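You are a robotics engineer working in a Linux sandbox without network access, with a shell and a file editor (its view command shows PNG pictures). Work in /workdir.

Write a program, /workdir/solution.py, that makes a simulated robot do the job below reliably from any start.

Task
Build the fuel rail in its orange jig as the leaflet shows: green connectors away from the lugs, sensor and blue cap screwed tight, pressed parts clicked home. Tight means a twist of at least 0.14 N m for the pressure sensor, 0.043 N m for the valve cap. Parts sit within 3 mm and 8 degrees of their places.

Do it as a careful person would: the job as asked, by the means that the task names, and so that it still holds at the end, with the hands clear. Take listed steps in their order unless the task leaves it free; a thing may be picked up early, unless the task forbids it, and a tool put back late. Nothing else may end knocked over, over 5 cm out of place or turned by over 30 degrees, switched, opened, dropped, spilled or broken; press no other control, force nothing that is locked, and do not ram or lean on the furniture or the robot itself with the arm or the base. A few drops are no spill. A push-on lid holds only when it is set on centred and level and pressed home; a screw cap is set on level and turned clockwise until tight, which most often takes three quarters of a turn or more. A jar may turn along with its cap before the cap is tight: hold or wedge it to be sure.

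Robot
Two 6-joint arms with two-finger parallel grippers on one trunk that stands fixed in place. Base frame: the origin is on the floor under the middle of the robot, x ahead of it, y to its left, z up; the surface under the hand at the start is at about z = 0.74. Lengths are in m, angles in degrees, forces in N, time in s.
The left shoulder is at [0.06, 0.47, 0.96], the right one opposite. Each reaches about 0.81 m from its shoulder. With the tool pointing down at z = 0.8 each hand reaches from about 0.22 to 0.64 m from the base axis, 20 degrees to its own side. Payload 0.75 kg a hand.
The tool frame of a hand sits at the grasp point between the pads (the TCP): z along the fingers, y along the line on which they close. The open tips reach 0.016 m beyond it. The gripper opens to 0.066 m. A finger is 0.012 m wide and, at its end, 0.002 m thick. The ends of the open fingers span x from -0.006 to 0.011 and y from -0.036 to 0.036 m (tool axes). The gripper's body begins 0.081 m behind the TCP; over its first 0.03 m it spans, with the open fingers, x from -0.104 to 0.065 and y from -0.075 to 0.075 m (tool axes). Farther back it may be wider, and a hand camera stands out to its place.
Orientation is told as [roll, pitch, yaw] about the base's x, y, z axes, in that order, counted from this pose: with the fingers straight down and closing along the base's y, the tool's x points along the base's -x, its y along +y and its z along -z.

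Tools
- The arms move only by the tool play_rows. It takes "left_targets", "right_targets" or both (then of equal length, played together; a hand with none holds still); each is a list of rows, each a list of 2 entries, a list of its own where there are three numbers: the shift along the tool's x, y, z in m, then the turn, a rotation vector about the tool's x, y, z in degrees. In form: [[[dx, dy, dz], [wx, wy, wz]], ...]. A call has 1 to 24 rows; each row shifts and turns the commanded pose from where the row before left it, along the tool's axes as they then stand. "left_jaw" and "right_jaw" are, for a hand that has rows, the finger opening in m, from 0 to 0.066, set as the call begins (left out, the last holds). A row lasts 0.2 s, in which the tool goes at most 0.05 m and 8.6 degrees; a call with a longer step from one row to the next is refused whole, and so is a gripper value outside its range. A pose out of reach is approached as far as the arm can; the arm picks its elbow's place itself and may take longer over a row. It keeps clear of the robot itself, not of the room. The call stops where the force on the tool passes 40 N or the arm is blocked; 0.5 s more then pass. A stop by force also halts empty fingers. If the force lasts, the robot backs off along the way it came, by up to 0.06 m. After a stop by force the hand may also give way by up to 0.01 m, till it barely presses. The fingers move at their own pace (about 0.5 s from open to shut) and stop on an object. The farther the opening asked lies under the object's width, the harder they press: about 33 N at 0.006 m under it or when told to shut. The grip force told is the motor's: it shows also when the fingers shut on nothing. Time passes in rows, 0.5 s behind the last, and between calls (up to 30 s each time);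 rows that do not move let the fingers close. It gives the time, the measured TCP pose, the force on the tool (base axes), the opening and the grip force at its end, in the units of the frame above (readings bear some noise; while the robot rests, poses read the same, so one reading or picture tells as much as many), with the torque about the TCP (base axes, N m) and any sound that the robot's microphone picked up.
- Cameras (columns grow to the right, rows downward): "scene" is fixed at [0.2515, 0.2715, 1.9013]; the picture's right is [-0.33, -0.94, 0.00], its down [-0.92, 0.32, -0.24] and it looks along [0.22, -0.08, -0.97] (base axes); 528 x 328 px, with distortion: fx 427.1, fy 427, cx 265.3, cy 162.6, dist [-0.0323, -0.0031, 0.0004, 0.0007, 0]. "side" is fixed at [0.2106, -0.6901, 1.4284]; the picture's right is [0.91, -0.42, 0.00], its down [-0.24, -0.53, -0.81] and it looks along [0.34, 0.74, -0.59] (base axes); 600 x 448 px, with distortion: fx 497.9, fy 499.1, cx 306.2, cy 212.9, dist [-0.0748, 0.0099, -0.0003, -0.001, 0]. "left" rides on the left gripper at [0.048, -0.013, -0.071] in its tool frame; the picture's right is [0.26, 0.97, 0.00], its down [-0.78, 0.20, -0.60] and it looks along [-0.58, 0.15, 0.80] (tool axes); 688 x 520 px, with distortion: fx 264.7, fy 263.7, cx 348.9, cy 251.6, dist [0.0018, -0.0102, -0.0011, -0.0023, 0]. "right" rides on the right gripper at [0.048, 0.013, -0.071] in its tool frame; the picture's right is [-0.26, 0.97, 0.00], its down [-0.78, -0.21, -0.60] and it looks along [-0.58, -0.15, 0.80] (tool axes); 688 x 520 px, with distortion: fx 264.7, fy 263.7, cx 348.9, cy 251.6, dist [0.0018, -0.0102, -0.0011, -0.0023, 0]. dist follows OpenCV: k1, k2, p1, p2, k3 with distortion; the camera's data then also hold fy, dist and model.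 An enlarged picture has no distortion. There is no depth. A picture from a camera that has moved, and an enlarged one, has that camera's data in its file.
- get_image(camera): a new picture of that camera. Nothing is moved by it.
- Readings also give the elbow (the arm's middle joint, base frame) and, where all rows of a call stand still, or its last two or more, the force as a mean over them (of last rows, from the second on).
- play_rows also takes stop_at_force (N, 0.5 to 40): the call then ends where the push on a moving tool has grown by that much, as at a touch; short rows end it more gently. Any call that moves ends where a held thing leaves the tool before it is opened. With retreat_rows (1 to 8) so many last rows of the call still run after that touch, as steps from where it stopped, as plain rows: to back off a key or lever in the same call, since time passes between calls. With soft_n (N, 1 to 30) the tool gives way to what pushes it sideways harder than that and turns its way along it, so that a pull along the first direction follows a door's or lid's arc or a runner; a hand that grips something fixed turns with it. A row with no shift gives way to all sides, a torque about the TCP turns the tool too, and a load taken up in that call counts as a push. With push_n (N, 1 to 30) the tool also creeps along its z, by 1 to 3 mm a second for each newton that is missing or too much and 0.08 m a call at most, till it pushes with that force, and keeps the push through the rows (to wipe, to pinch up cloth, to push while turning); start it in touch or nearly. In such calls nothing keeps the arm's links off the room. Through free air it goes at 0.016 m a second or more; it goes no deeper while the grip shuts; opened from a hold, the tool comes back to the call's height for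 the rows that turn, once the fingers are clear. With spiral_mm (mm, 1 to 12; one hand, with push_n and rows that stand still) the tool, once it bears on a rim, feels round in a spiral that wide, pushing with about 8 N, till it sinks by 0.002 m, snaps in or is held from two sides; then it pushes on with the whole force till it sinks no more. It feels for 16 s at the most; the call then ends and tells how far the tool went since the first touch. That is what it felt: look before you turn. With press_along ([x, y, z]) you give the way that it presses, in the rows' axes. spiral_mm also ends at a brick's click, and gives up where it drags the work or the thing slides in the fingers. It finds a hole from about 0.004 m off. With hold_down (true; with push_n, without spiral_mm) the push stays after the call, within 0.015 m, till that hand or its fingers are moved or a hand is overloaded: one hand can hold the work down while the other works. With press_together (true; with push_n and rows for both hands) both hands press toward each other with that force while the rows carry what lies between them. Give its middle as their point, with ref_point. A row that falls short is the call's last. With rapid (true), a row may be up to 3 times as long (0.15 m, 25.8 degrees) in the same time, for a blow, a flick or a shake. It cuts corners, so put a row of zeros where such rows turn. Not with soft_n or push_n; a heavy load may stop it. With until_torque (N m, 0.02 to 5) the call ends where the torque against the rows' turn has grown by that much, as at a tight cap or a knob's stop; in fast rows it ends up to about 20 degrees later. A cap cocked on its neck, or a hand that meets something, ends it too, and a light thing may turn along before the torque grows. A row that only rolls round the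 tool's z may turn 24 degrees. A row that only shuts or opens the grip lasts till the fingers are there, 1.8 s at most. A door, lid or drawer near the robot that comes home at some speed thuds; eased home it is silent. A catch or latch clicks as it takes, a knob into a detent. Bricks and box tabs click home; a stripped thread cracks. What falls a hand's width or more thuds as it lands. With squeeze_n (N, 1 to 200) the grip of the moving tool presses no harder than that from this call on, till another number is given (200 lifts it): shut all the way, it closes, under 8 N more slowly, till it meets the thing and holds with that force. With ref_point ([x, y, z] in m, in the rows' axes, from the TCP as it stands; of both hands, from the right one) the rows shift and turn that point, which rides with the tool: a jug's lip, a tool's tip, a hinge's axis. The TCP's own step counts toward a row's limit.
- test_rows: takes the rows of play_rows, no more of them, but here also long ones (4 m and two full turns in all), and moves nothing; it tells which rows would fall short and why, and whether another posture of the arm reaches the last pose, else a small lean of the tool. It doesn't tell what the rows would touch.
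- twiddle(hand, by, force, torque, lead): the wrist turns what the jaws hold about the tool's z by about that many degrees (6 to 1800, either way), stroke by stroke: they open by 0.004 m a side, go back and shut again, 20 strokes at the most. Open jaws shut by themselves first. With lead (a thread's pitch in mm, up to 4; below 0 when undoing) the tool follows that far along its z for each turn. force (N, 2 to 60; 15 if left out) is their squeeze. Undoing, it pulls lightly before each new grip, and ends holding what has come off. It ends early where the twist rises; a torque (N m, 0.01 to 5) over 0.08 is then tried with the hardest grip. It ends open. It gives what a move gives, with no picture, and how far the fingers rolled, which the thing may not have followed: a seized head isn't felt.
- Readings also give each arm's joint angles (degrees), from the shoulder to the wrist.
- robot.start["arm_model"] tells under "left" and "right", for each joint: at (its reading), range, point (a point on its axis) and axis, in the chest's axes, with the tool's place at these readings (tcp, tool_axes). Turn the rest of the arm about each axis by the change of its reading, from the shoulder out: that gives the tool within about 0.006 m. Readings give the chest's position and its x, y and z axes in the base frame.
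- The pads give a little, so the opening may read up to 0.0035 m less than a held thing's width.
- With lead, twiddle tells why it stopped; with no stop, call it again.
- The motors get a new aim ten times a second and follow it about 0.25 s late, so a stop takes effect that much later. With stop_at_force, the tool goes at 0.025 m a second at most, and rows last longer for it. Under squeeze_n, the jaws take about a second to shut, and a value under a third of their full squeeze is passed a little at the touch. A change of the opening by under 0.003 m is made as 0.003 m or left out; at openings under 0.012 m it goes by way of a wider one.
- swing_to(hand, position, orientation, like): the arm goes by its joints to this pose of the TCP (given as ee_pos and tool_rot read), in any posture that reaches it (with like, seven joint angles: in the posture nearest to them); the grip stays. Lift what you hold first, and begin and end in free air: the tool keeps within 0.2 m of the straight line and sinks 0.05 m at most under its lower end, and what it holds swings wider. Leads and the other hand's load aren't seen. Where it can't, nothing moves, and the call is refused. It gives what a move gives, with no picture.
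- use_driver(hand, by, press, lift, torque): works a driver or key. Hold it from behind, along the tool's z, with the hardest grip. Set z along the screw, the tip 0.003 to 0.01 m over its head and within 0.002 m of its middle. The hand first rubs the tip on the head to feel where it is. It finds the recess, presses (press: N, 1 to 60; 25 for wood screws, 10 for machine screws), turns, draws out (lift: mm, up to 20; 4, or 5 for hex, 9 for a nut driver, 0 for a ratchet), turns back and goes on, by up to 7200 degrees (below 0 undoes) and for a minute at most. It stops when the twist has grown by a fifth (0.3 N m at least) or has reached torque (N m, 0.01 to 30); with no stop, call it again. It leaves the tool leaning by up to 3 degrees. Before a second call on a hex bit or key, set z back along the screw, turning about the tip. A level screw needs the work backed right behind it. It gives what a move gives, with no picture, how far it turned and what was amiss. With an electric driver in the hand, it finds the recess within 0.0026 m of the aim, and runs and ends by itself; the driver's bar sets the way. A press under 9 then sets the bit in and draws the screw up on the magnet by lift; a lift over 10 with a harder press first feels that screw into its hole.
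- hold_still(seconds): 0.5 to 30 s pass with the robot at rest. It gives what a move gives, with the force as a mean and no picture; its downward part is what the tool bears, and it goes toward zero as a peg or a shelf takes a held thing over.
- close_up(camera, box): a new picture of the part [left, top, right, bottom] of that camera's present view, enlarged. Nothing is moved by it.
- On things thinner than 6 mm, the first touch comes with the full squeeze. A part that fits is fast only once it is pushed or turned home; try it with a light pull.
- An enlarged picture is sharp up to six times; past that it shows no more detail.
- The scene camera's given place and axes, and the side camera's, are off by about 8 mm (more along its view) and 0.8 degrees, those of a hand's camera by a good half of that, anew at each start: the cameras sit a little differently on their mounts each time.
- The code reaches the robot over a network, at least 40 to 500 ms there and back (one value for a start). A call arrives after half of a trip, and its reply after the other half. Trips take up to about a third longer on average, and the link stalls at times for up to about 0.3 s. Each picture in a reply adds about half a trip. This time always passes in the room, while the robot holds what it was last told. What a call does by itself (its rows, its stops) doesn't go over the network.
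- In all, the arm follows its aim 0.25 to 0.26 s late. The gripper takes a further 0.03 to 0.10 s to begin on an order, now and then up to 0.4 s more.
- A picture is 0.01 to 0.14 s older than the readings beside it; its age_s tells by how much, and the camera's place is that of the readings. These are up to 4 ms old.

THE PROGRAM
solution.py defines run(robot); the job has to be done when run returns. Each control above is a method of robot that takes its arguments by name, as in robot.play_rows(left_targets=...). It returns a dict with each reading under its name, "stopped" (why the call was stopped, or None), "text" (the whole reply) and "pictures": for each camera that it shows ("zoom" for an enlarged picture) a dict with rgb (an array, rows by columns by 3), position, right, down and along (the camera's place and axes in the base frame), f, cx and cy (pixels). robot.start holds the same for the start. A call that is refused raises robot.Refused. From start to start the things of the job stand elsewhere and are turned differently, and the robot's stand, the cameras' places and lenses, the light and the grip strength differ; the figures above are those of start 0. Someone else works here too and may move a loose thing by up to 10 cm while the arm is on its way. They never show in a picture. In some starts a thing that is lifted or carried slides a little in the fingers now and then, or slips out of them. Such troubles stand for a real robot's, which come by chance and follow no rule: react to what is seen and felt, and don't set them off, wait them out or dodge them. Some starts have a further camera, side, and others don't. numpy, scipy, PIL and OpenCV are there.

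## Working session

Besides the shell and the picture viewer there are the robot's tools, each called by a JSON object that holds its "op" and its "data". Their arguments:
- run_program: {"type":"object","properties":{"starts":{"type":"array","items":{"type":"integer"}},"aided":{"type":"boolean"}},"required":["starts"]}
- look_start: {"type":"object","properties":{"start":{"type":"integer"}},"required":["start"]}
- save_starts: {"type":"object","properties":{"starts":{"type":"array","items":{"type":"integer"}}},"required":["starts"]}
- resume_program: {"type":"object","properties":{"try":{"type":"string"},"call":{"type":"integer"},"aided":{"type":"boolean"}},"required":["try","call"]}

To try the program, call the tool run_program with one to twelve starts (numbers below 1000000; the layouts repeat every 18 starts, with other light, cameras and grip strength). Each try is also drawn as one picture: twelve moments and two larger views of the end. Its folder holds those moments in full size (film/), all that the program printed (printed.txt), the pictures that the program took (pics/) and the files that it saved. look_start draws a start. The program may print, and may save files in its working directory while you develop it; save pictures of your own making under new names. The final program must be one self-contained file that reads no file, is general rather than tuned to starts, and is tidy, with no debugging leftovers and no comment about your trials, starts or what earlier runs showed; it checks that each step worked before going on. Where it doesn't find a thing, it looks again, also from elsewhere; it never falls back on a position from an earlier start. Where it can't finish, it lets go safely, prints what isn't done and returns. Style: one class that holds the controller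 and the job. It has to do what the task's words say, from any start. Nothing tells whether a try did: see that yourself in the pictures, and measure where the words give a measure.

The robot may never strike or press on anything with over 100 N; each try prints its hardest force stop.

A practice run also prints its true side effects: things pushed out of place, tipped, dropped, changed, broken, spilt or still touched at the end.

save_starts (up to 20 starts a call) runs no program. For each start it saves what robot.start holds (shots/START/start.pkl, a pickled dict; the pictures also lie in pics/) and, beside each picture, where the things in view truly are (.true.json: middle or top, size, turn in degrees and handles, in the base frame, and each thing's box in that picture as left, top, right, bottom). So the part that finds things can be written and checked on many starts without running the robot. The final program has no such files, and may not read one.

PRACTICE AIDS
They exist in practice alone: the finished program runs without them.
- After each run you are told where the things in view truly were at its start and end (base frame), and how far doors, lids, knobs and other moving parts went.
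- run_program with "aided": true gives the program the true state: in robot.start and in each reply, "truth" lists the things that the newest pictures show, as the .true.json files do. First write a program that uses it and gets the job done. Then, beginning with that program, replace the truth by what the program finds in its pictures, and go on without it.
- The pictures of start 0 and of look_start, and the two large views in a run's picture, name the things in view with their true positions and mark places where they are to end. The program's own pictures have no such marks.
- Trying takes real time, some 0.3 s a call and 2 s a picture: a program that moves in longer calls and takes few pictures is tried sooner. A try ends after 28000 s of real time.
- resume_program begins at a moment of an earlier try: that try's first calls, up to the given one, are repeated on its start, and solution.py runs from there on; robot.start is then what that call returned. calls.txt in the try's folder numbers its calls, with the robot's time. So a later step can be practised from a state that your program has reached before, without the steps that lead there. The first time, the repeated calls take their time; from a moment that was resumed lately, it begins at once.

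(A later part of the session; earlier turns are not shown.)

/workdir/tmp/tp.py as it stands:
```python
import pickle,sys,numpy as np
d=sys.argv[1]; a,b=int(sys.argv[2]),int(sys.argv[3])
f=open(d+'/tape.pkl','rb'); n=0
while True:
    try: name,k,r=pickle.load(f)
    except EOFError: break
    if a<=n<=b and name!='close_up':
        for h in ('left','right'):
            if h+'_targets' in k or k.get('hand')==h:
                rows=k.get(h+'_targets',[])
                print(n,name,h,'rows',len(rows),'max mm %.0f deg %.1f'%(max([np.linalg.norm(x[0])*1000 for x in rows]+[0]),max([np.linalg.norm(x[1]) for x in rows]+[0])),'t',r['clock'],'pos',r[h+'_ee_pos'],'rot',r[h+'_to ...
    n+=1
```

```bash
cd /workdir; for d in runs/061_*; do echo "== $d $(tail -1 $d/printed.txt | cut -c1-100)"; grep -E "Traceback|Error|FAILED|LOST|REFIT|PRESS|STAND UP|stopped|LOWER|heard: [^s]|missing \['|SHOVE " $d/log.txt | cut -c1-130 | head -14; done
```

```text
== runs/061_start145 The fuel rail is built.
   #118 play_rows: stopped in row 6 (right hand): the held thing left the tool; the commanded pose is now the measured one
#121 t=238 cpu=109 LOST rail
   #194 play_rows: stopped in row 6 (right hand): the held thing left the tool; the commanded pose is now the measured one
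#197 t=391 cpu=134 LOST damper
   #306 play_rows: stopped in row 10 (right hand): the held thing left the tool; the commanded pose is now the measured one
   #311 play_rows: stopped in row 10 (right hand): the held thing left the tool; the commanded pose is now the measured one
   #316 play_rows: stopped in row 11 (right hand): the held thing left the tool; the commanded pose is now the measured one
== runs/061_start146 The fuel rail is built.
   #515 play_rows: stopped in row 6 (right hand): the held thing left the tool; the commanded pose is now the measured one
#518 t=1125 cpu=182 LOST injector
#814 t=1712 cpu=240   close_on left w 21.0 end 0 lean -20 open 25.5 FAILED q [  26.   55.   54.  -21.   61. -114.]
== runs/061_start147 The fuel rail is built.
#431 t=923 cpu=156 LOST bush
== runs/061_start148 The fuel rail is built.
#259 t=575 cpu=138 LOST sensor
#384 t=889 cpu=154 LOST bush
#414 t=958 cpu=165   close_on left w 9.8 end 1 lean 90 open 19.0 FAILED q [57. 52. 57.  1. 78. -8.]
#416 t=962 cpu=166 LOST bush
#422 t=970 cpu=168 surveyed; missing ['bush'] rss 333 212
#428 t=978 cpu=169 surveyed; missing ['bush'] rss 333 212
== runs/061_start149 The fuel rail is built.
#510 t=1191 cpu=171 STAND UP [-26.1   1.2  50.7] [3.1 0.1 5.1]
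#518 t=1214 cpu=171 REFIT bush
#518 t=1214 cpu=171 PRESS bush [ 0.   0.2 57. ] [0.1 0.1 0.6]
#706 t=1613 cpu=202   close_on left w 9.4 end 0 lean -70 open 15.0 FAILED q [  0.  51.  62.  14.  46. -74.]
#716 t=1633 cpu=202   close_on left w 9.4 end 0 lean 70 open 15.0 FAILED q [ -0.  50.  64.  16.  44. 104.]
== runs/061_start150 The fuel rail is built.
== runs/061_start151 The fuel rail is built.
#446 t=972 cpu=153 LOST bush
== runs/061_start152 The fuel rail is built.
   #685 play_rows: stopped in row 6 (left hand): the held thing left the tool; the commanded pose is now the measured one
#688 t=1371 cpu=210 LOST injector
   #759 play_rows: stopped in row 5 (left hand): the held thing left the tool; the commanded pose is now the measured one
#762 t=1499 cpu=223 LOST injector
   #910 swing_to: stopped (right hand): the held thing left the tool; the commanded pose is now the measured one
#913 t=1764 cpu=254 PRESS ring [13.2  0.1 55.5] [-0.6  0.  16.6]
== runs/061_start153 Not done: ring, nozzle cap, nozzle cap, nozzle cap, nozzle cap.
#525 t=1099 cpu=147 STAND UP [-27.3   0.1  50. ] [3.9 0.1 4. ]
#535 t=1118 cpu=151 LOST bush
#541 t=1124 cpu=153 surveyed; missing ['bush'] rss 319 211
#559 t=1160 cpu=156   close_on right w 9.8 end 1 lean -90 open 15.6 FAILED q [33. 61. 40.  0. 82. 39.]
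#619 t=1283 cpu=174 STAND UP [-21.6  -1.3  52.7] [ 2.7 -0.4  5.1]
#628 t=1308 cpu=175 PRESS bush [-0.1 -0.  57. ] [-0.2 -0.1  1. ]
   #883 play_rows: stopped in row 3 (left hand): the held thing left the tool; the commanded pose is now the measured one
#892 t=1794 cpu=218 PRESS ring [-5.3 -3.  56.7] [-0.6  0.4 14.5]
#905 t=1815 cpu=222 LOST ring
#957 t=1899 cpu=235 SHOVE ring [ 29.1 205.7  -0.2] room inf
#965 t=1910 cpu=237 SHOVE ring [ 28.6 206.1  -0.2] room inf
#973 t=1919 cpu=239 SHOVE ring [ 29.1 206.3  -0.1] room inf
#981 t=1928 cpu=240 SHOVE ring [ 28.7 206.3  -0.1] room inf
#989 t=1938 cpu=242 SHOVE ring [ 28.6 206.4  -0. ] room inf
== runs/061_start154 Not done: inlet cap, damper, valve cap, sensor, bush, bush, injector, injector, injector, injector, 
   #130 play_rows: stopped in row 4 (right hand): the held thing left the tool; the commanded pose is now the measured one
#133 t=287 cpu=105 LOST sensor
#210 t=458 cpu=133 PRESS inlet cap [-1.1  0.1 57. ] [-0.3 -0.5  7.6]
#232 t=490 cpu=134 PRESS inlet cap [-0.3 -0.4 57. ] [ 0.3 -0.1  8.2]
#253 t=520 cpu=136 REFIT inlet cap
#276 t=552 cpu=138 PRESS inlet cap [ 1.7  4.2 56.8] [ 0.2  4.4 11. ]
#297 t=583 cpu=139 PRESS inlet cap [ 1.1  3.8 56.9] [0.1 2.3 6.1]
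#317 t=612 cpu=141 PRESS inlet cap [ 0.3  4.7 56.8] [-0.8  1.6  4.3]
#338 t=642 cpu=143 REFIT inlet cap
#392 t=721 cpu=148 PRESS inlet cap [-1.   0.2 57. ] [-1.5  0.8  7.5]
   #409 play_rows: stopped in row 3 (right hand): the force on the tool passed its limit at 40 N (the readings are from after the 
#415 t=754 cpu=150 PRESS inlet cap [ 0.8  0.2 57. ] [0.6 0.2 3.1]
#435 t=783 cpu=151 REFIT inlet cap
#458 t=816 cpu=153 checkpoint inlet cap FAILED
== runs/061_start155 The fuel rail is built.
#455 t=918 cpu=156 PRESS bush [-0.1 -0.1 57. ] [0.2 0.2 1.1]
== runs/061_start156 The fuel rail is built.
#326 t=700 cpu=152 LOST sensor
   #556 play_rows: stopped in row 6 (right hand): the held thing left the tool; the commanded pose is now the measured one
#559 t=1206 cpu=178 LOST injector
   #696 play_rows: stopped in row 5 (left hand): the held thing left the tool; the commanded pose is now the measured one
#699 t=1488 cpu=194 LOST injector
```

```bash
cd /workdir; cut -c1-200 runs/061_start154/log.txt | sed -n 1,140p
```

```text
#10 t=13 cpu=1 camera left 0.85 [ 2.61  1.74 -1.26] [ 0.93  0.02 -0.06]
#39 t=74 cpu=3 camera right 0.86 [-5.44 -2.48 -1.39] [0.14 0.07 0.31]
#60 t=126 cpu=5 survey None 2000.0
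#111 t=208 cpu=9 views 32
#111 t=208 cpu=91 surveyed; missing [] rss 273 202
#111 t=208 cpu=91 checkpoint survey
#111 t=208 cpu=91 STEP rail [0. 0.]
#111 t=208 cpu=98 SET ASIDE injector
#111 t=208 cpu=98 take injector [-31.6  -3.   16.3] tilt 90
#114 t=248 cpu=98   follow injector f0114_1.jpg merit 0.77 [0.  0.3 0.1] [-0.2  0.   0. ]
#117 t=253 cpu=98   close_on right w 16.7 end 1 lean -100 open 15.5 [-0.8  0.7] q [31. 50. 69. 12. 61. 85.]
#120 t=263 cpu=103   follow injector f0120_2.jpg merit 0.76 [-0.2 -0.2 -0.1] [ 0.3  0.1 -0.1]
#124 t=270 cpu=103 put down True [-228.  -144.7    8.6]
#124 t=270 cpu=104 SET ASIDE sensor
#124 t=270 cpu=104 take sensor [125.7 -14.5  22.9] tilt 98
#126 t=276 cpu=105   follow sensor f0126_3.jpg merit 0.71 [0.  0.5 0.5] [-0.6 -0.8  0.6]
#129 t=281 cpu=105   close_on right w 11.1 end 1 lean 100 open 9.2 [0.8 0.4] q [18. 36. 93. -1. 50. 27.]
   #130 play_rows: stopped in row 4 (right hand): the held thing left the tool; the commanded pose is now the measured one
#133 t=287 cpu=105 LOST sensor
#133 t=287 cpu=105 survey [128.7    9.13   0.  ] 83.65459786172659
#139 t=293 cpu=106 views 4
#139 t=293 cpu=107 surveyed; missing [] rss 297 206
#139 t=293 cpu=109 SET ASIDE damper
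#139 t=293 cpu=109 take damper [62.6 14.9  7.7] tilt 0
#141 t=302 cpu=110   follow damper f0141_4.jpg merit 0.78 [-0.2 -0.1 -0.3] [ 0.   0.  -0.1]
#144 t=308 cpu=110   close_on right w 32.0 end 0 lean 0 open 30.4 [0.1 0.1] q [ 25.  44.  77.  -1.  60. -66.]
#147 t=319 cpu=116   follow damper f0147_5.jpg merit 0.71 [-0.6 -0.2 -0.3] [-0.1 -0.2 -0. ]
#151 t=326 cpu=116 put down True [ -55.4 -106.2    0.1]
#151 t=326 cpu=117 take rail [-26.5 160.8   0.1] tilt 0
#153 t=331 cpu=118   follow rail f0153_6.jpg merit 0.75 [-0.4  0.2  0.3] [0.  0.1 0.1]
#156 t=337 cpu=118   close_on right w 22.0 end 0 lean 40 open 21.6 [ 0.9 -1.3] q [ 25.  56.  63.  10.  22. -15.]
#158 t=352 cpu=126   tuck from [ 56.1  56.3  55.6   7.5  29.  -12.4] to [ 51.  56.  60. -27. 107. 140.] load 9.05 roll 11 rows 38
#160 t=362 cpu=126   tuck from [ 51.5  56.5  59.2 -27.1 107.7 140.3] to [ 50.  28.  90. -33.  88. 131.] load 7.35 roll 1 rows 13
#161 t=366 cpu=126   relieved [ 49.6  28.3  90.  -33.3  88.  131.2] load 7.38
#165 t=378 cpu=126   follow rail f0165_7.jpg merit 0.69 [-0.3  0.2 -0.1] [ 0.5 -1.8  0.6]
#169 t=386 cpu=126 put down True [364.5 -55.1   0.3]
#169 t=386 cpu=127 take rail [364.5 -55.1   0.3] tilt 0
#172 t=393 cpu=127   follow rail f0172_8.jpg merit 0.72 [ 0.3  1.  -0.1] [ 0.1 -0.1  0.4]
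#175 t=398 cpu=128   close_on right w 22.0 end 0 lean 0 open 21.2 [-0.6 -2.8] q [-14.  29. 107.   0.  44.  42.]
#179 t=409 cpu=128   follow rail f0179_9.jpg merit 0.75 [ 0.1  0.  -0.1] [0.4 0.4 0.2]
#187 t=420 cpu=128   push right at [ 0.   0.1 15.8] 3:14.9 5:10.6 5:10.5 7:10.3 9:10.3 no click [-0.6  0.4 10.4] open 21.2 q [ 31.  45.  69.  -0.  68. -29.]
#190 t=424 cpu=128   follow jig f0190_10.jpg merit 0.82 [0.  0.1 0.1] [ 0. -0.  0.]
#190 t=424 cpu=128   follow rail f0190_11.jpg merit 0.62 [-0.1  0.1 -8.5] [ 0.3 -0.3  0.1]
#190 t=424 cpu=128   inspect 0.62 [0.1 0.2 1.7] lean 0.5 spin 0.1
#190 t=424 cpu=128 checkpoint rail DONE
#190 t=424 cpu=128 STEP inlet cap [179.   0.]
#190 t=424 cpu=131 take inlet cap [377.9  60.2   0. ] tilt 0
#192 t=431 cpu=132   follow inlet cap f0192_12.jpg merit 0.84 [0.1 0.3 0. ] [ 0. -0.  0.]
#195 t=436 cpu=132   close_on right w 14.9 end 0 lean 0 open 13.2 [0.  0.2] q [-12.  49.  72.  -0.  61.   2.]
#198 t=442 cpu=132   follow inlet cap f0198_13.jpg merit 0.75 [-0.1 -0.5 -0.6] [-0.8  1.6 -0. ]
#198 t=442 cpu=132   follow rail f0198_14.jpg merit 0.38 [-0.1  1.2  0.5] [ 0.2  0.1 -0. ]
   #206 play_rows: heard: snap
#207 t=455 cpu=132   push right at [-0.1 -0.3 17.8] 3:14.7 3:11.1 3:9.4 3:9.3 5:9.0 7:8.0 CLICK [-0.7  0.3  7.9] open 13.4 q [12. 30. 91. -2. 60. 27.]
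#210 t=458 cpu=133   follow rail f0210_15.jpg merit 0.45 [-0.1  1.6  0.2] [0.2 0.1 0. ]
#210 t=458 cpu=133   follow inlet cap f0210_16.jpg merit 0.74 [-0.5 -0.5  7.6] [-0.  -1.1 -4.1]
#210 t=458 cpu=133   inspect 0.74 [-0.3 -0.5  7.6] lean 1.1 spin -4.1
#210 t=458 cpu=133 PRESS inlet cap [-1.1  0.1 57. ] [-0.3 -0.5  7.6]
#230 t=488 cpu=134   push right at [-0.5 -0.2  8. ] 3:7.9 5:7.5 7:7.3 9:7.0 12:6.7 15:5.1 15:4.8 18:3.5 18:1.5 18:1.6 21:1.5 24:1.4 27:1.4 30:1.5 33:1.3 no click [3.2 0.1 3.5] open 65.9 q [15. 31. 87.
#232 t=490 cpu=134   follow rail f0232_17.jpg merit 0.54 [ 0.2  0.7 -0.2] [ 0.1 -0.1 -0. ]
#232 t=490 cpu=134   follow inlet cap f0232_18.jpg merit 0.79 [0.7 0.3 0.6] [ 0.6  0.9 -8. ]
#232 t=490 cpu=134   inspect 0.79 [ 0.3 -0.1  8.2] lean 0.5 spin -12.2
#232 t=490 cpu=134 PRESS inlet cap [-0.3 -0.4 57. ] [ 0.3 -0.1  8.2]
#251 t=518 cpu=136   push right at [-0.  -0.8  6.2] 3:5.4 5:5.5 7:5.3 9:4.5 12:4.4 15:4.0 18:2.4 18:1.4 18:1.5 21:1.4 24:1.4 27:1.5 30:1.3 33:1.3 no click [ 1.6 -0.4  3.8] open 65.9 q [15. 31. 86.  0.
#253 t=520 cpu=136   follow rail f0253_19.jpg merit 0.56 [0.4 0.3 0.5] [0.2 0.1 0.2]
#253 t=520 cpu=136   follow inlet cap f0253_20.jpg merit 0.83 [-0.2 -0.1 -1.7] [-0.2  0.6 -3.2]
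#253 t=520 cpu=136   inspect 0.83 [ 0.  -0.2  6.4] lean 0.4 spin -15.4
#253 t=520 cpu=136 REFIT inlet cap
#253 t=520 cpu=136 take inlet cap [179.   -0.2  75.4] tilt 0
#255 t=523 cpu=137   follow inlet cap f0255_21.jpg merit 0.84 [ 0.5  0.8 -0. ] [-0.   0.2  0.3]
#258 t=529 cpu=137   close_on right w 14.9 end 0 lean 0 open 13.4 [-0.9  0.1] q [ 11.  30.  91.   0.  60. -19.]
#273 t=549 cpu=137   push right at [0.  0.  6.5] 3:6.5 5:6.2 7:6.1 9:5.9 12:5.8 15:5.2 18:3.0 18:2.5 21:1.5 24:0.4 24:0.1 27:-2.1 27:-2.3 30:-6.9 no click [ 0.6 -3.  -5.6] open 13.0 q [ 11.  31.  91. 
#276 t=552 cpu=137   follow rail f0276_22.jpg merit 0.49 [-1.   4.9  0.7] [ 0.2  0.2 -0.3]
#276 t=552 cpu=138   follow inlet cap f0276_23.jpg merit 0.57 [ 0.5  5.  10.9] [-4.2  1.7  0.5]
#276 t=552 cpu=138   follow inlet cap f0276_24.jpg merit 0.52 [0.6 4.9 6.2] [-4.9  1.7  0.1]
#276 t=552 cpu=138   inspect 0.57 [ 0.2  4.4 11. ] lean 4.5 spin -14.6
#276 t=552 cpu=138 PRESS inlet cap [ 1.7  4.2 56.8] [ 0.2  4.4 11. ]
#295 t=581 cpu=139   push right at [0.9 4.  8.8] 3:8.1 5:7.5 7:7.3 9:7.2 12:7.0 15:6.5 18:4.4 18:2.8 18:2.9 21:2.4 24:1.7 27:1.9 30:1.8 33:1.6 no click [ 1.6 -3.2  4. ] open 65.3 q [ 15.  26.  96.  -0
#297 t=583 cpu=139   follow rail f0297_25.jpg merit 0.48 [-2.3  3.1  0.8] [ 0.1  0.2 -0.2]
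#297 t=583 cpu=139   follow inlet cap f0297_26.jpg merit 0.84 [-0.2 -2.2 -4.9] [ 0.3 -0.5 -0.1]
#297 t=583 cpu=139   inspect 0.84 [0.1 2.3 6.1] lean 4.0 spin -14.7
#297 t=583 cpu=139 PRESS inlet cap [ 1.1  3.8 56.9] [0.1 2.3 6.1]
#315 t=610 cpu=141   push right at [0.1 2.4 6.3] 3:5.9 5:5.7 7:5.6 9:5.5 12:5.0 15:3.0 15:2.1 18:1.3 21:1.3 24:1.2 27:1.2 30:1.2 33:1.2 no click [2.1 0.6 3.8] open 65.3 q [ 15.  27.  94.  -0.  60. -23
#317 t=612 cpu=141   follow rail f0317_27.jpg merit 0.44 [-0.3  0.1 -0.5] [-0.  -0.1 -0. ]
#317 t=612 cpu=141   follow inlet cap f0317_28.jpg merit 0.65 [-1.  -0.6 -1.8] [-0.9 -1.  -2.3]
#317 t=612 cpu=141   inspect 0.65 [-0.8  1.6  4.3] lean 4.8 spin -17.1
#317 t=612 cpu=141 PRESS inlet cap [ 0.3  4.7 56.8] [-0.8  1.6  4.3]
#336 t=640 cpu=142   push right at [-0.3  3.9  8.3] 3:7.7 5:7.4 7:7.5 9:6.6 12:5.1 12:4.3 15:2.3 15:2.1 18:1.9 21:1.6 24:1.6 27:1.6 30:1.6 33:1.5 no click [2.7 2.8 3.9] open 65.5 q [ 15.  26.  95.  -1
#338 t=642 cpu=143   follow rail f0338_29.jpg merit 0.45 [-1.5 -2.   3.8] [0.7 0.5 0.9]
#338 t=642 cpu=143   follow inlet cap f0338_30.jpg merit 0.68 [ 0.4 -0.3 -1.4] [ -0.4  -0.2 -11.3]
#338 t=642 cpu=143   inspect 0.68 [-0.5  1.2  3. ] lean 5.1 spin -28.4
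#338 t=642 cpu=143 REFIT inlet cap
#338 t=642 cpu=143 take inlet cap [178.5   1.2  72. ] tilt 5
#340 t=645 cpu=143   follow inlet cap f0340_31.jpg merit 0.62 [-0.7 -0.7 -2.6] [ 5.1  0.4 26.5]
#343 t=651 cpu=144   close_on right w 14.9 end 0 lean 0 open 13.0 [ 1.  -1.2] q [ 12.  31.  90.   0.  60. -17.]
#352 t=663 cpu=144   push right at [0.  0.  0.4] 3:-0.1 5:-0.2 7:-0.1 9:-0.2 12:-0.4 15:-0.9 18:-3.6 18:-4.7 no click [ 1.3 -2.1 -3.4] open 13.0 q [ 12.  31.  91.   0.  59. -17.]
#355 t=666 cpu=144   follow rail f0355_32.jpg merit 0.33 [-1.   3.2  0.4] [ 0.1  0.1 -0.2]
#355 t=666 cpu=144   follow inlet cap f0355_33.jpg merit 0.08 [ 4.6 -2.1 -4.7] [ 1.2  1.2 -4. ]
#355 t=666 cpu=144   follow inlet cap f0355_34.jpg merit 0.11 [-0.   4.2 12.1] [-9.5  1.7  0.9]
#355 t=666 cpu=144   inspect 0.08 [ 4.4 -1.9 -4.7] lean 1.7 spin -5.6
#356 t=669 cpu=144   look_at inlet cap right covered [0. 0.] -> 0.00
#357 t=669 cpu=145   follow rail f0357_35.jpg merit 0.33 [-3.3  2.   3.1] [-0.6  0.7  0.9]
#357 t=669 cpu=145   follow inlet cap f0357_36.jpg merit 0.61 [ 1.1  6.6 11.9] [-3.   4.  -5.7]
#357 t=669 cpu=145   follow inlet cap f0357_37.jpg merit 0.61 [1.2 6.5 7.2] [-2.4  5.3  5.3]
#357 t=669 cpu=145   inspect 0.61 [ 0.5  6.1 11.9] lean 5.0 spin -7.4
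#357 t=669 cpu=146 take inlet cap [179.5   6.1  80.9] tilt 5
#359 t=674 cpu=147   follow inlet cap f0359_38.jpg merit 0.64 [-1.6  2.1 -0.1] [-0.  -0.1 -0.6]
#362 t=679 cpu=147   close_on right w 14.9 end 0 lean 0 open 13.9 [-0.6 -0.1] q [  9.  32.  86.   5.  65. -30.]
#365 t=683 cpu=147   follow inlet cap f0365_39.jpg merit 0.83 [ 0.2 -0.5 -1.1] [1.5 1.6 0.1]
#365 t=683 cpu=147   follow rail f0365_40.jpg merit 0.44 [ 0.3  0.3 -0.2] [ 0.  -0.1 -0. ]
#389 t=717 cpu=148   push right at [ 0.5 -0.8 14.9] 3:12.9 3:11.7 3:11.5 5:11.3 7:11.3 9:10.7 12:9.2 12:8.7 15:6.5 15:4.8 15:4.0 18:3.8 21:3.3 24:2.9 27:2.3 30:-1.7 30:-3.4 30:-7.7 no click [ 1.4 -2.2
#392 t=721 cpu=148   follow rail f0392_41.jpg merit 0.00 [-0.1 -0.2 -0. ] [-0. -0.  0.]
#392 t=721 cpu=148   follow inlet cap f0392_42.jpg merit 0.81 [-1.7  0.8  7.5] [-0.2 -1.   1.6]
#392 t=721 cpu=148   inspect 0.81 [-1.5  0.8  7.5] lean 1.0 spin 1.6
#392 t=721 cpu=148 PRESS inlet cap [-1.   0.2 57. ] [-1.5  0.8  7.5]
   #409 play_rows: stopped in row 3 (right hand): the force on the tool passed its limit at 40 N (the readings are from after the stop); the commanded pose is now the measured one
#413 t=752 cpu=149   push right at [-0.7  0.3  6.9] 3:6.8 5:5.4 5:5.4 7:4.9 9:4.6 12:4.1 15:1.5 15:1.4 18:1.2 21:1.0 24:0.9 27:0.8 30:4.0 33:1.5 33:1.3 no click [1.4 1.  3.9] open 65.9 q [  8.  32.  8
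#415 t=754 cpu=150   follow rail f0415_43.jpg merit 0.50 [-2.3 -3.1 -0.1] [ 0.1 -0.1  1.2]
#415 t=754 cpu=150   follow inlet cap f0415_44.jpg merit 0.65 [ 2.4 -0.5 -4.3] [-0.1  1.9  5.5]
#415 t=754 cpu=150   inspect 0.65 [0.6 0.2 3.1] lean 0.9 spin 7.1
#415 t=754 cpu=150 PRESS inlet cap [ 0.8  0.2 57. ] [0.6 0.2 3.1]
#433 t=782 cpu=151   push right at [1.1 0.3 4.9] 3:5.4 5:5.1 7:5.0 9:4.5 12:3.9 15:1.5 15:1.1 18:1.0 21:1.0 24:1.0 27:1.0 30:1.0 33:0.8 no click [2.1 1.3 3.4] open 65.9 q [  7.  31.  87.  -0.  63. -24
#435 t=783 cpu=151   follow rail f0435_45.jpg merit 0.44 [-3.1 -5.6  3.5] [0.3 0.7 2. ]
#435 t=783 cpu=151   follow inlet cap f0435_46.jpg merit 0.75 [-1.5  0.3  3.4] [0.3 0.2 0.1]
#435 t=783 cpu=151   inspect 0.75 [-0.9  0.5  6.5] lean 1.0 spin 7.2
#435 t=783 cpu=151 REFIT inlet cap
#435 t=783 cpu=152 take inlet cap [178.1   0.5  75.5] tilt 1
#437 t=786 cpu=152   follow inlet cap f0437_47.jpg merit 0.84 [-0.1 -0.2 -0. ] [ 0.   0.1 -0.2]
#440 t=792 cpu=152   close_on right w 14.9 end 0 lean 0 open 14.1 [-0.8  0. ] q [ 11.  30.  91.   1.  60. -12.]
#455 t=812 cpu=153   push right at [0.  0.  6.7] 3:6.5 5:6.4 7:6.1 9:6.0 12:5.8 15:5.2 18:3.8 18:3.1 21:2.1 21:0.6 21:-1.4 21:-2.8 21:-3.3 24:-4.9 no click [ 0.5 -1.5 -3.8] open 13.0 q [ 12.  31.  91.
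#458 t=816 cpu=153   follow rail f0458_48.jpg merit 0.51 [-3.5  1.3  0.8] [0.2 0.2 0.1]
#458 t=816 cpu=153   follow inlet cap f0458_49.jpg merit 0.80 [0.5 1.2 5.5] [-1.7  0.8 -5.4]
#458 t=816 cpu=153   inspect 0.80 [0.3 0.9 5.5] lean 1.9 spin 1.6
#458 t=816 cpu=153 checkpoint inlet cap FAILED
```

View /workdir/runs/061_start154/film.png

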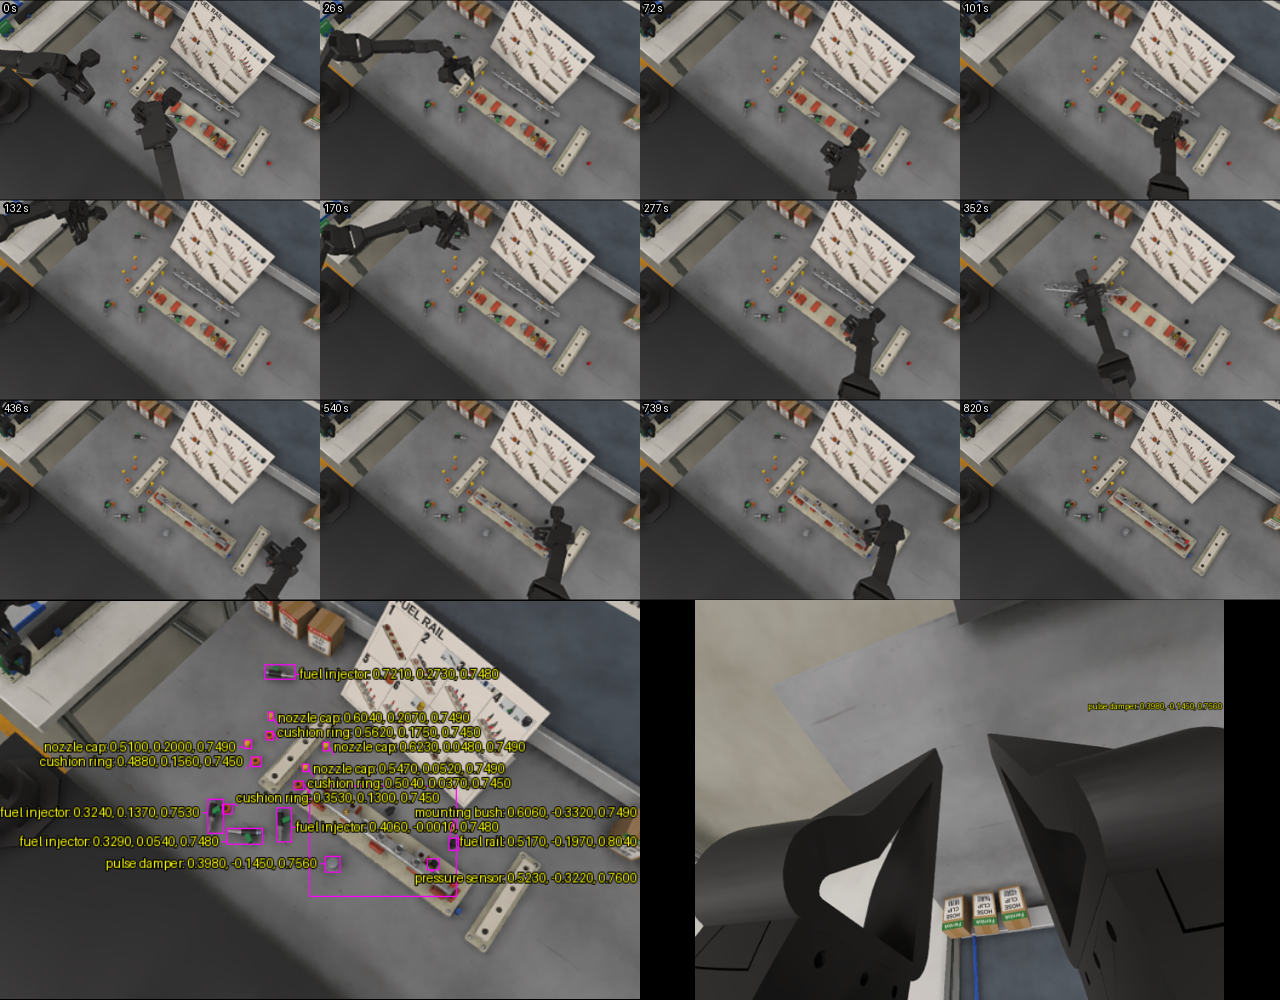

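```bash
cd /workdir; for d in runs/05[5-9]_* runs/06*; do [ -f $d/log.txt ] && awk '/STEP rail/{f=1} /STEP inlet/{f=0} f&&/ push /{match($0,/click \[[^]]*\]/); printf "%s ", substr($0,RSTART+6,RLENGTH-6)} f&&/inspect/{match($0,/inspect.*/); printf "| %s ", substr($0,RSTART+8)} END{print FILENAME}' $d/log.txt | sed 's/runs.//; s/.log.txt//'; done | cut -c1-170
```

```text
[-1.1 -0.1 -0. ] | 0.73 [-0.2  0.6 -0.4] lean 0.5 spin 0.0 055_start20
[ 0.3 -0.2  0.1] | 0.72 [0.5 0.3 0.2] lean 0.2 spin 0.0 055_start23
[ 3.   2.3 20.9] | 0.71 [ 2.2  0.6 13.2] lean 0.1 spin 2.8 [ 0.1  0.4 -0.3] | 0.68 [0.5 0.5 0.2] lean 0.1 spin 0.1 055_start45
[0.  0.2 0.5] | 0.72 [0.  0.5 0. ] lean 0.0 spin 0.0 055_start52
[ 0.5  0.6 -0.2] | 0.70 [0.6 0.1 0.3] lean 0.1 spin 0.1 055_start54
[ 0.1  0.4 -0.4] | 0.72 [0.6 0.2 0.3] lean 0.3 spin 0.1 055_start63
[0.7 0.  0.5] | 0.70 [0.6 0.2 0.3] lean 0.1 spin 0.1 055_start65
[-0.   0.4  0.3] | 0.72 [-0.1  0.4  0.1] lean 0.2 spin -0.0 055_start70
[ 0.2  0.8 -0.3] | 0.68 [0.6 0.2 0.5] lean 0.1 spin 0.1 055_start83
[ 0.6 -0.2 -0.1] | 0.69 [0.5 0.3 0.2] lean 0.0 spin -0.0 [-0.2  0.7  2.7] [-0.8  0.1  0.8] | 0.85 [ 0.1 -0.3  1.2] lean 0.1 spin 102.9 [-0.3  0.1  1.1] | 0.76 [ 1.4 -0.6 
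[0.6 0.5 0.2] | 0.70 [0.6 0.2 0.2] lean 0.2 spin 0.1 [-0.3 -0.1 -0.1] | 0.28 [ 1.8  3.  12. ] lean 33.5 spin -90.0 [-0.1 -1.   0.9] | 0.68 [ 1.9 -0.5  3.8] lean 23.1 spin
[ 0.5  0.6 -0.3] | 0.72 [0.5 0.1 0.3] lean 0.2 spin 0.1 [2.2 1.7 4.7] [ 0.1 -0.8  0.2] | 0.84 [-0.2 -0.2  0.9] lean 0.0 spin 103.4 [0.5 0.4 2.4] [ 0.4 -0.7  0.7] | 0.83 [
057_start45
[-0.   0.4  0. ] | 0.72 [-0.   0.3  0.2] lean 0.1 spin 0.1 058_start72
[-0.4  1.   0.4] | 0.73 [-0.3  0.4  0.2] lean 0.1 spin -0.1 058_start73
[-0.8  0.3  0.1] | 0.74 [ 0.1  0.3 -0.3] lean 0.5 spin -0.0 058_start74
[-0.6  0.7  0.2] | 0.73 [-0.4  0.5  0.1] lean 0.1 spin -0.0 058_start75
[-0.   0.4  0.1] | 0.74 [0.3 0.5 0.2] lean 0.1 spin -0.0 058_start76
[ 0.2  0.7 -0.4] | 0.71 [0.6 0.3 0.4] lean 0.1 spin 0.1 058_start77
[-0.1  0.4 -0. ] | 0.72 [0.2 0.2 0.2] lean 0.3 spin 0.2 058_start78
[ 0.2  0.7 -0.4] | 0.71 [0.2 0.3 0.1] lean 0.1 spin 0.0 058_start79
[0.4 0.2 0.5] | 0.73 [0.6 0.3 0.1] lean 0.2 spin 0.1 058_start81
[-0.5  0.5  0.1] | 0.72 [-0.3  0.6  0.1] lean 0.1 spin 0.0 058_start88
[0.7 0.3 0.1] | 0.69 [0.6 0.2 0.2] lean 0.2 spin 0.1 058_start90
[ 0.5  0.4 -0.1] | 0.73 [0.5 0.1 0.3] lean 0.2 spin 0.1 058_start99
[ 0.5 -0.2  0.3] | 0.70 [0.3 0.1 0.3] lean 0.1 spin 0.2 059_start108
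[-0.3  0.8  0.5] | 0.75 [0.2 0.  0.1] lean 0.1 spin 0.1 059_start109
[0.3 0.1 0.1] | 0.70 [0.6 0.  0.3] lean 0.1 spin 0.1 059_start116
[ 0.6 -0.2  0.7] | 0.68 [0.2 0.1 0.4] lean 0.2 spin 0.1 059_start117
[-0.1 -0.3  0.2] | 0.74 [ 0.3 -0.2  0.1] lean 0.1 spin -0.1 059_start118
[ 1.4 -0.   1.1] | 0.75 [0.5 0.2 0. ] lean 0.2 spin 0.1 059_start119
[ 0.2 -0.2  0.9] | 0.65 [-0.2  0.1  0.2] lean 0.0 spin 0.0 059_start120
[-0.1 -0.   0.5] | 0.75 [ 0.6 -0.  -0.2] lean 0.1 spin -0.1 059_start121
[-0.9  0.6 -0.3] | 0.68 [-0.3  0.5  0.1] lean 0.0 spin -0.1 059_start122
[0.3 0.  0.1] | 0.73 [0.6 0.3 0.1] lean 0.1 spin 0.0 059_start123
[-0.3  0.8  0.3] | 0.69 [-0.   0.6  0.1] lean 0.1 spin -0.0 059_start124
[-0.4  0.4  0.6] | 0.70 [-0.1  0.5  0.1] lean 0.2 spin -0.0 059_start125
[-0.3  0.5  0.2] | 0.71 [-0.4  0.6 -0.2] lean 0.6 spin -0.0 060_start128
[-0.2  0.7 -0.1] | 0.70 [-0.1  0.5  0.2] lean 0.1 spin -0.1 060_start129
[-0.3  0.8  0.4] | 0.72 [-0.3  0.5  0.3] lean 0.1 spin -0.1 060_start130
[ 0.2  1.1 -0.3] | 0.68 [0.5 0.2 0.2] lean 0.0 spin -0.0 060_start131
[-0.3  0.4  0.4] | 0.68 [-0.2  0.4 -0. ] lean 0.1 spin 0.0 060_start132
[0.2 0.5 0.6] | 0.68 [0.5 0.2 0.1] lean 0.2 spin 0.1 060_start133
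[ 0.4 -0.4  0.3] | 0.74 [0.5 0.3 0.1] lean 0.2 spin 0.1 060_start135
[ 0.2 -0.2  0.3] | 0.76 [ 0.1 -0.2  0.2] lean 0.1 spin -0.0 060_start136
[1.  0.2 0.7] | 0.72 [0.6 0.3 0.2] lean 0.1 spin 0.1 060_start137
[0.8 0.2 0.4] | 0.68 [ 0.7 -0.1 -0.3] lean 0.3 spin -0.1 060_start138
[ 0.2 -0.4  0.5] | 0.72 [ 0.5 -0.2 -0.1] lean 0.2 spin 0.0 060_start139
[0.3 0.1 0. ] | 0.67 [0.6 0.2 0.2] lean 0.1 spin 0.1 060_start144
[-0.6  0.9  0.2] | 0.75 [-0.6  0.2  0.3] lean 0.1 spin -0.1 061_start145
[-0.9  0.6  0.4] | 0.74 [-0.   0.3 -0.1] lean 0.4 spin -0.1 061_start146
[-0.3  0.7  0.4] | 0.70 [-0.1  0.2  0.2] lean 0.2 spin 0.1 061_start147
[0.2 0.6 0.6] | 0.73 [-0.1  0.5  0.2] lean 0.1 spin -0.0 061_start148
[0.2 0.1 0.2] | 0.72 [0.3 0.2 0.2] lean 0.2 spin 0.2 061_start149
[-0.3  0.9  0.1] | 0.70 [-0.1  0.5  0.2] lean 0.0 spin -0.0 061_start150
[-0.2  0.8  0.4] | 0.72 [0.1 0.5 0.1] lean 0.1 spin -0.1 061_start151
[ 0.7 -0.1  0.5] | 0.65 [0.6 0.3 0.4] lean 0.1 spin 0.1 061_start152
[ 0.7 -0.6  0.9] | 0.75 [0.6 0.2 0.2] lean 0.2 spin 0.1 061_start153
[-0.6  0.4 10.4] | 0.62 [0.1 0.2 1.7] lean 0.5 spin 0.1 061_start154
[ 0.6  0.7 -0. ] | 0.75 [0.6 0.2 0.2] lean 0.2 spin 0.1 061_start155
[-0.4  0.3  0.4] | 0.74 [-0.3  0.4  0.4] lean 0.1 spin -0.1 061_start156
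```

```bash
cd /workdir; awk '/^#8[6-9][0-9]|^#9[0-9][0-9]|^   #8[6-9]|^   #9/' runs/061_start153/log.txt | cut -c1-190 | head -60
```

```text
#861 t=1744 cpu=210   push left at [-0.   0.3 25.4] 3:22.1 3:17.8 3:14.1 3:10.5 3:6.9 3:3.0 3:-0.0 3:-3.6 no click [-0.8 -0.9 -3.4] open 19.8 q [37. 46. 57. -2. 76. 65.]
#864 t=1747 cpu=211   follow injector f0864_120.jpg merit 0.65 [ 0.3 -0.4 -0. ] [0.2 0.  0.2]
#864 t=1747 cpu=211   follow ring f0864_121.jpg merit 0.78 [-0.2 -0.5  0. ] [-0.1 -0.   4.9]
#864 t=1747 cpu=211   inspect 0.78 [-0.2 -0.5  0. ] lean 0.1 spin 34.9
#864 t=1747 cpu=211 checkpoint ring DONE
#864 t=1747 cpu=211 STEP ring [46.5  0. ]
#864 t=1747 cpu=212 take ring [-496.7  176.5    0. ] tilt 0
#866 t=1753 cpu=212   follow ring f0866_122.jpg merit 0.79 [-0.2  0.5  0.2] [0.1 0.  0. ]
#869 t=1758 cpu=212   close_on left w 21.0 end 0 lean 20 open 19.1 [0.5 0.7] q [-10.  57.  56.  -5.  45.   4.]
#872 t=1765 cpu=213   follow ring f0872_123.jpg merit 0.59 [ 0.9  1.  -2. ] [ 0.5 -1.2  0.3]
#872 t=1765 cpu=213   follow injector f0872_124.jpg merit 0.79 [ 0.4 -0.2 -0. ] [0.3 0.  0.2]
#874 t=1767 cpu=213   follow ring f0874_125.jpg merit 0.64 [ 0.1  0.1 -0.1] [ 0.  -0.1  0. ]
#874 t=1767 cpu=213   follow injector f0874_126.jpg merit 0.80 [ 0.2 -0.1  0. ] [0.2 0.1 0.2]
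   #883 play_rows: stopped in row 3 (left hand): the held thing left the tool; the commanded pose is now the measured one
#885 t=1782 cpu=213   push left at [ 0.8  0.3 28.7] 3:23.7 3:23.2 5:22.5 7:17.3 7:8.8 7:5.1 7:-7.1 no click [-2.7 -2.5 -6.9] open 16.7 q [ 42.  45.  60.   4.  57. -23.]
#888 t=1784 cpu=213   follow injector f0888_127.jpg merit 0.62 [ 0.1 -0.3  0.1] [-0.4 -0.   0.2]
#888 t=1784 cpu=214   follow ring f0888_128.jpg merit 0.41 [-1.1  0.4 14.3] [ 0.8 -0.4 70.1]
#888 t=1784 cpu=214   follow ring f0888_129.jpg merit 0.48 [-1.1  0.2  9.4] [ 2.7 -5.5  8.6]
#888 t=1784 cpu=214   inspect 0.48 [-0.6  0.4 14.5] lean 6.2 spin 8.5
#889 t=1788 cpu=214   look_at ring left covered [0.21 0.14] -> 0.07
#890 t=1788 cpu=216   follow injector f0890_130.jpg merit 0.58 [ 0.6 -0.3 -0. ] [0.6 0.2 0.2]
#890 t=1788 cpu=216   follow ring f0890_131.jpg merit 0.41 [ 2.1 -1.7  8.5] [-0.1 -1.5 58.1]
#890 t=1788 cpu=216   follow ring f0890_132.jpg merit 0.44 [ 1.5 -1.7  4.2] [  6.6   0.2 -27.6]
#890 t=1788 cpu=216   inspect 0.41 [ 2.1 -1.6  8.5] lean 1.0 spin -16.9
#891 t=1794 cpu=217   look_at ring left covered [0.07 0.14] -> 0.00
#892 t=1794 cpu=218   follow injector f0892_133.jpg merit 0.50 [ 0.7 -0.3 -0.1] [ 0.8 -0.   0.3]
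#892 t=1794 cpu=218   follow ring f0892_134.jpg merit 0.30 [-0.7 -2.4  4. ] [ 0.7 -3.5 64.4]
#892 t=1794 cpu=218   follow ring f0892_135.jpg merit 0.46 [-4.7 -1.6 15.5] [-3.7 -9.1  5.2]
#892 t=1794 cpu=218   inspect 0.46 [-3.9 -1.7 20.6] lean 9.7 spin 5.4
#892 t=1794 cpu=218 PRESS ring [-5.3 -3.  56.7] [-0.6  0.4 14.5]
#899 t=1806 cpu=219   push left at [-2.3 -0.4  9.5] 3:2.5 3:-2.4 no click [-1.1 -1.8 -2.5] open 66.0 q [  46.   46.   57.  -13.   65. -128.]
#901 t=1807 cpu=219   follow injector f0901_136.jpg merit 0.76 [ 0.4 -0.2  0.1] [0.1 0.2 0.5]
#901 t=1807 cpu=219   follow ring f0901_137.jpg merit 0.13 [  1.1   0.  -14.7] [-2.8  5.6 -8.5]
#901 t=1807 cpu=220   follow ring f0901_138.jpg merit 0.09 [-0.   0.2 -0.3] [-0.1  1.   0. ]
#901 t=1807 cpu=220   inspect 0.13 [ 0.   0.2 -0.3] lean 0.1 spin 0.0
#902 t=1811 cpu=220   look_at ring left covered [0. 0.] -> 0.00
#903 t=1811 cpu=220   follow injector f0903_139.jpg merit 0.77 [ 0.5 -0.1  0.1] [0.1 0.2 0.3]
#903 t=1811 cpu=220   follow ring f0903_140.jpg merit 0.17 [-0.3  1.3  3.5] [-0.1  0.8 -6. ]
#903 t=1811 cpu=221   follow ring f0903_141.jpg merit 0.19 [-1.5  1.4 13.2] [-1.3 -3.  -1. ]
#903 t=1811 cpu=221   inspect 0.17 [-1.   1.7 18. ] lean 5.5 spin 2.5
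#904 t=1815 cpu=221   look_at ring left covered [0. 0.] -> 0.00
#905 t=1815 cpu=221   follow injector f0905_142.jpg merit 0.81 [-0.1  0.   0. ] [0.1 0.2 0.2]
#905 t=1815 cpu=221   follow ring f0905_143.jpg merit 0.09 [  1.3  -2.6 -19.4] [-2.8  5.6 -6.3]
#905 t=1815 cpu=222   follow ring f0905_144.jpg merit 0.08 [-0.1 -0.1 -0.6] [-0.4  0.2 -0.2]
#905 t=1815 cpu=222   inspect 0.09 [ 0.3 -2.4 -4.9] lean 0.1 spin 2.2
#905 t=1815 cpu=222 LOST ring
#905 t=1815 cpu=222 survey [45.38  0.15  0.  ] 71.52443057161611
#911 t=1820 cpu=222 views 4
#911 t=1820 cpu=223 surveyed; missing [] rss 319 208
#911 t=1820 cpu=223 take ring [-449.6  254.2   -0.2] tilt 0
#913 t=1826 cpu=223   follow ring f0913_145.jpg merit 0.81 [-0.3 -0.1  0.1] [ 0.  0. -0.]
#916 t=1830 cpu=223   close_on left w 21.0 end 0 lean 40 open 18.7 [ 1.4 -0.6] q [ -7.  63.  52.  10.  24. -19.]
#920 t=1847 cpu=230   follow ring f0920_146.jpg merit 0.44 [-0.   0.1  0.9] [ 0.3 -0.7 -0.1]
#920 t=1847 cpu=230   follow ring f0920_147.jpg merit 0.09 [-0.5  0.   1.8] [-0.   1.9  0.6]
#920 t=1847 cpu=230   follow ring f0920_148.jpg merit 0.42 [-1.1  0.8  0.3] [10.5 25.6 -0.1]
#920 t=1847 cpu=230   follow ring f0920_149.jpg merit 0.32 [ 2.4 -1.3 -1.7] [-3.5 -1.4  3.6]
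#920 t=1847 cpu=230   follow ring f0920_150.jpg merit 0.23 [-0.1  0.5 -1.6] [-0.5 -1.1  0.4]
#924 t=1854 cpu=230 put down True [ 167.9 -199.9   -0.2]
#924 t=1854 cpu=231 take ring [ 167.9 -199.9   -0.2] tilt 0
#926 t=1857 cpu=231   follow ring f0926_151.jpg merit 0.79 [-0.5  1.1  0. ] [ 0.  -0.1  0.1]
```

```bash
cd /workdir/runs/061_start153; cat ../../mont.py | head -20; python3 - <<'E'
import cv2,numpy as np
fs=['f0874_125','f0888_129','f0890_132','f0892_135','f0901_137']
import glob
fs=[f+'.jpg' for f in fs]+sorted(glob.glob('f09[5-8]*'))[-1:]
ims=[cv2.resize(cv2.imread(f),(516,390)) for f in fs]
cv2.imwrite('/workdir/tmp/m.png',np.vstack([np.hstack(ims[:3]),np.hstack(ims[3:])]))
print(fs)
E
tail -40 log.txt | cut -c1-170; python3 /workdir/tmp/tp.py /workdir/runs/061_start153 875 886 | cut -c1-260
```

```text
import sys
from PIL import Image
def mont(files,out,cols=2,scale=1.0):
    ims=[Image.open(f).convert('RGB') for f in files]
    w=max(i.width for i in ims);h=max(i.height for i in ims)
    rows=(len(ims)+cols-1)//cols
    M=Image.new('RGB',(w*cols,h*rows))
    for k,i in enumerate(ims): M.paste(i,((k%cols)*w,(k//cols)*h))
    if scale!=1: M=M.resize((int(M.width*scale),int(M.height*scale)),Image.LANCZOS)
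    M.save(out)
if __name__=='__main__':
    mont(sys.argv[4:],sys.argv[1],int(sys.argv[2]),float(sys.argv[3]))
['f0874_125.jpg', 'f0888_129.jpg', 'f0890_132.jpg', 'f0892_135.jpg', 'f0901_137.jpg', 'f0989_162.jpg']
#1013 t=1968 cpu=247 SHOVE ring [ 28.6 206.2   0. ] room inf
#1013 t=1968 cpu=248 shoved False (array([ 28.6, 206.2,   0. ]), 'room inf')
#1013 t=1968 cpu=248 take ring [ 28.6 206.2   0. ] tilt 0
#1019 t=1975 cpu=248 views 4
#1020 t=1978 cpu=248   look_at ring left covered [0. 0.] -> 0.00
#1021 t=1978 cpu=249   follow ring f1021_166.jpg merit 0.81 [ 0.1 -0.2 -0. ] [0. 0. 0.]
#1021 t=1978 cpu=249 SHOVE ring [ 28.7 206.    0. ] room inf
#1021 t=1978 cpu=250 shoved False (array([ 28.7, 206. ,   0. ]), 'room inf')
#1021 t=1978 cpu=250 take ring [ 28.7 206.    0. ] tilt 0
#1027 t=1984 cpu=250 views 4
#1028 t=1987 cpu=250   look_at ring left covered [0. 0.] -> 0.00
#1029 t=1987 cpu=250   follow ring f1029_167.jpg merit 0.80 [-0.1  0.2 -0. ] [-0.  0.  0.]
#1029 t=1987 cpu=250 SHOVE ring [ 28.5 206.2  -0. ] room inf
#1029 t=1987 cpu=251 shoved False (array([ 28.5, 206.2,  -0. ]), 'room inf')
#1029 t=1987 cpu=251 take ring [ 28.5 206.2  -0. ] tilt 0
#1035 t=1993 cpu=251 views 4
#1036 t=1996 cpu=251   look_at ring left covered [0. 0.] -> 0.00
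#1037 t=1996 cpu=252   follow ring f1037_168.jpg merit 0.81 [0.1 0.1 0.1] [ 0. -0. -0.]
#1037 t=1996 cpu=252 SHOVE ring [ 28.6 206.2   0.1] room inf
#1037 t=1996 cpu=253 shoved False (array([ 28.6, 206.2,   0.1]), 'room inf')
#1037 t=1996 cpu=253 take ring [ 28.6 206.2   0.1] tilt 0
#1043 t=2003 cpu=253 views 4
#1044 t=2006 cpu=253   look_at ring left covered [0. 0.] -> 0.00
#1045 t=2006 cpu=253   follow ring f1045_169.jpg merit 0.79 [-0.4  0.1  0. ] [ 0. -0. -0.]
#1045 t=2006 cpu=253 SHOVE ring [ 28.2 206.3   0.1] room inf
#1045 t=2006 cpu=255 shoved False (array([ 28.2, 206.3,   0.1]), 'room inf')
#1045 t=2006 cpu=255 take ring [ 28.2 206.3   0.1] tilt 0
#1051 t=2013 cpu=255 views 4
#1052 t=2016 cpu=255   look_at ring left covered [0. 0.] -> 0.00
#1053 t=2016 cpu=256   follow ring f1053_170.jpg merit 0.78 [1.2 0.4 0.1] [ 0.  -0.  -0.1]
#1053 t=2016 cpu=256 SHOVE ring [ 29.4 206.8   0.2] room inf
#1053 t=2016 cpu=256 shoved False (array([ 29.4, 206.8,   0.2]), 'room inf')
#1053 t=2016 cpu=256 take ring [ 29.4 206.8   0.2] tilt 0
#1059 t=2023 cpu=257 views 4
#1060 t=2027 cpu=257   look_at ring left covered [0. 0.] -> 0.00
#1061 t=2027 cpu=257   follow ring f1061_171.jpg merit 0.80 [-0.8 -0.4 -0. ] [-0.  0.  0.]
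#1061 t=2027 cpu=257 SHOVE ring [ 28.7 206.3   0.1] room inf
#1061 t=2027 cpu=258 shoved False (array([ 28.7, 206.3,   0.1]), 'room inf')
#1061 t=2027 cpu=258 take ring [ 28.7 206.3   0.1] tilt 0
#1061 t=2027 cpu=258 checkpoint ring FAILED
875 swing_to left rows 0 max mm 0 deg 0.0 t 1768.3 pos [0.5013, 0.0504, 0.8991] rot [3.6, -18.7, -63.7] w 0.0191 ff 3.7 F [-12.0, 10.9, -4.1]  
876 play_rows left rows 6 max mm 19 deg 1.6 t 1770.2 pos [0.5022, 0.0493, 0.8945] rot [3.7, -19.0, -64.3] w 0.0191 ff 4.6 F [-14.5, 13.2, -3.7]  
877 play_rows left rows 3 max mm 19 deg 2.2 t 1771.4 pos [0.5021, 0.05, 0.8895] rot [3.6, -18.6, -63.7] w 0.0191 ff 3.7 F [2.6, -0.9, 3.9]  
878 play_rows left rows 3 max mm 9 deg 1.3 t 1772.7 pos [0.5017, 0.0502, 0.889] rot [3.6, -18.5, -63.9] w 0.0191 ff 4.3 F [6.5, -5.8, 2.8]  
879 play_rows left rows 3 max mm 4 deg 0.4 t 1773.9 pos [0.5019, 0.05, 0.8883] rot [3.6, -18.5, -63.9] w 0.0191 ff 4.2 F [6.6, -5.0, 3.1]  
880 play_rows left rows 3 max mm 4 deg 0.4 t 1775.6 pos [0.5003, 0.0514, 0.8831] rot [3.7, -18.1, -64.2] w 0.0187 ff 5.0 F [-1.0, 1.4, 1.4]  
881 play_rows left rows 3 max mm 19 deg 1.3 t 1776.8 pos [0.5007, 0.0513, 0.8745] rot [3.2, -17.9, -63.9] w 0.0198 ff 3.1 F [0.7, -1.4, 8.6]  
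882 play_rows left rows 3 max mm 19 deg 2.6 t 1778.1 pos [0.5008, 0.0509, 0.8709] rot [3.6, -18.3, -64.3] w 0.0198 ff 3.5 F [18.7, -17.0, 2.2]  
883 play_rows left rows 3 max mm 31 deg 2.6 t 1780.0 pos [0.4996, 0.0525, 0.8586] rot [3.4, -17.8, -63.9] w 0.0167 ff 3.2 F [4.5, -3.9, 0.7] stopped in row 3 (left hand): the held thing left the tool; the commanded pose is now the measured one 
884 swing_to left rows 0 max mm 0 deg 0.0 t 1780.9 pos [0.4995, 0.0524, 0.8587] rot [3.3, -17.8, -63.8] w 0.0167 ff 3.3 F [-3.9, 1.2, -2.3]  
885 swing_to left rows 0 max mm 0 deg 0.0 t 1781.7 pos [0.4996, 0.0523, 0.8589] rot [3.3, -17.9, -63.8] w 0.0167 ff 3.0 F [-2.1, 2.0, -2.3]  
886 play_rows left rows 1 max mm 0 deg 0.0 t 1782.7 pos [0.4994, 0.052, 0.8591] rot [3.1, -17.9, -63.8] w 0.0268 ff 0.0 F [-2.2, 1.8, -2.5]  
```

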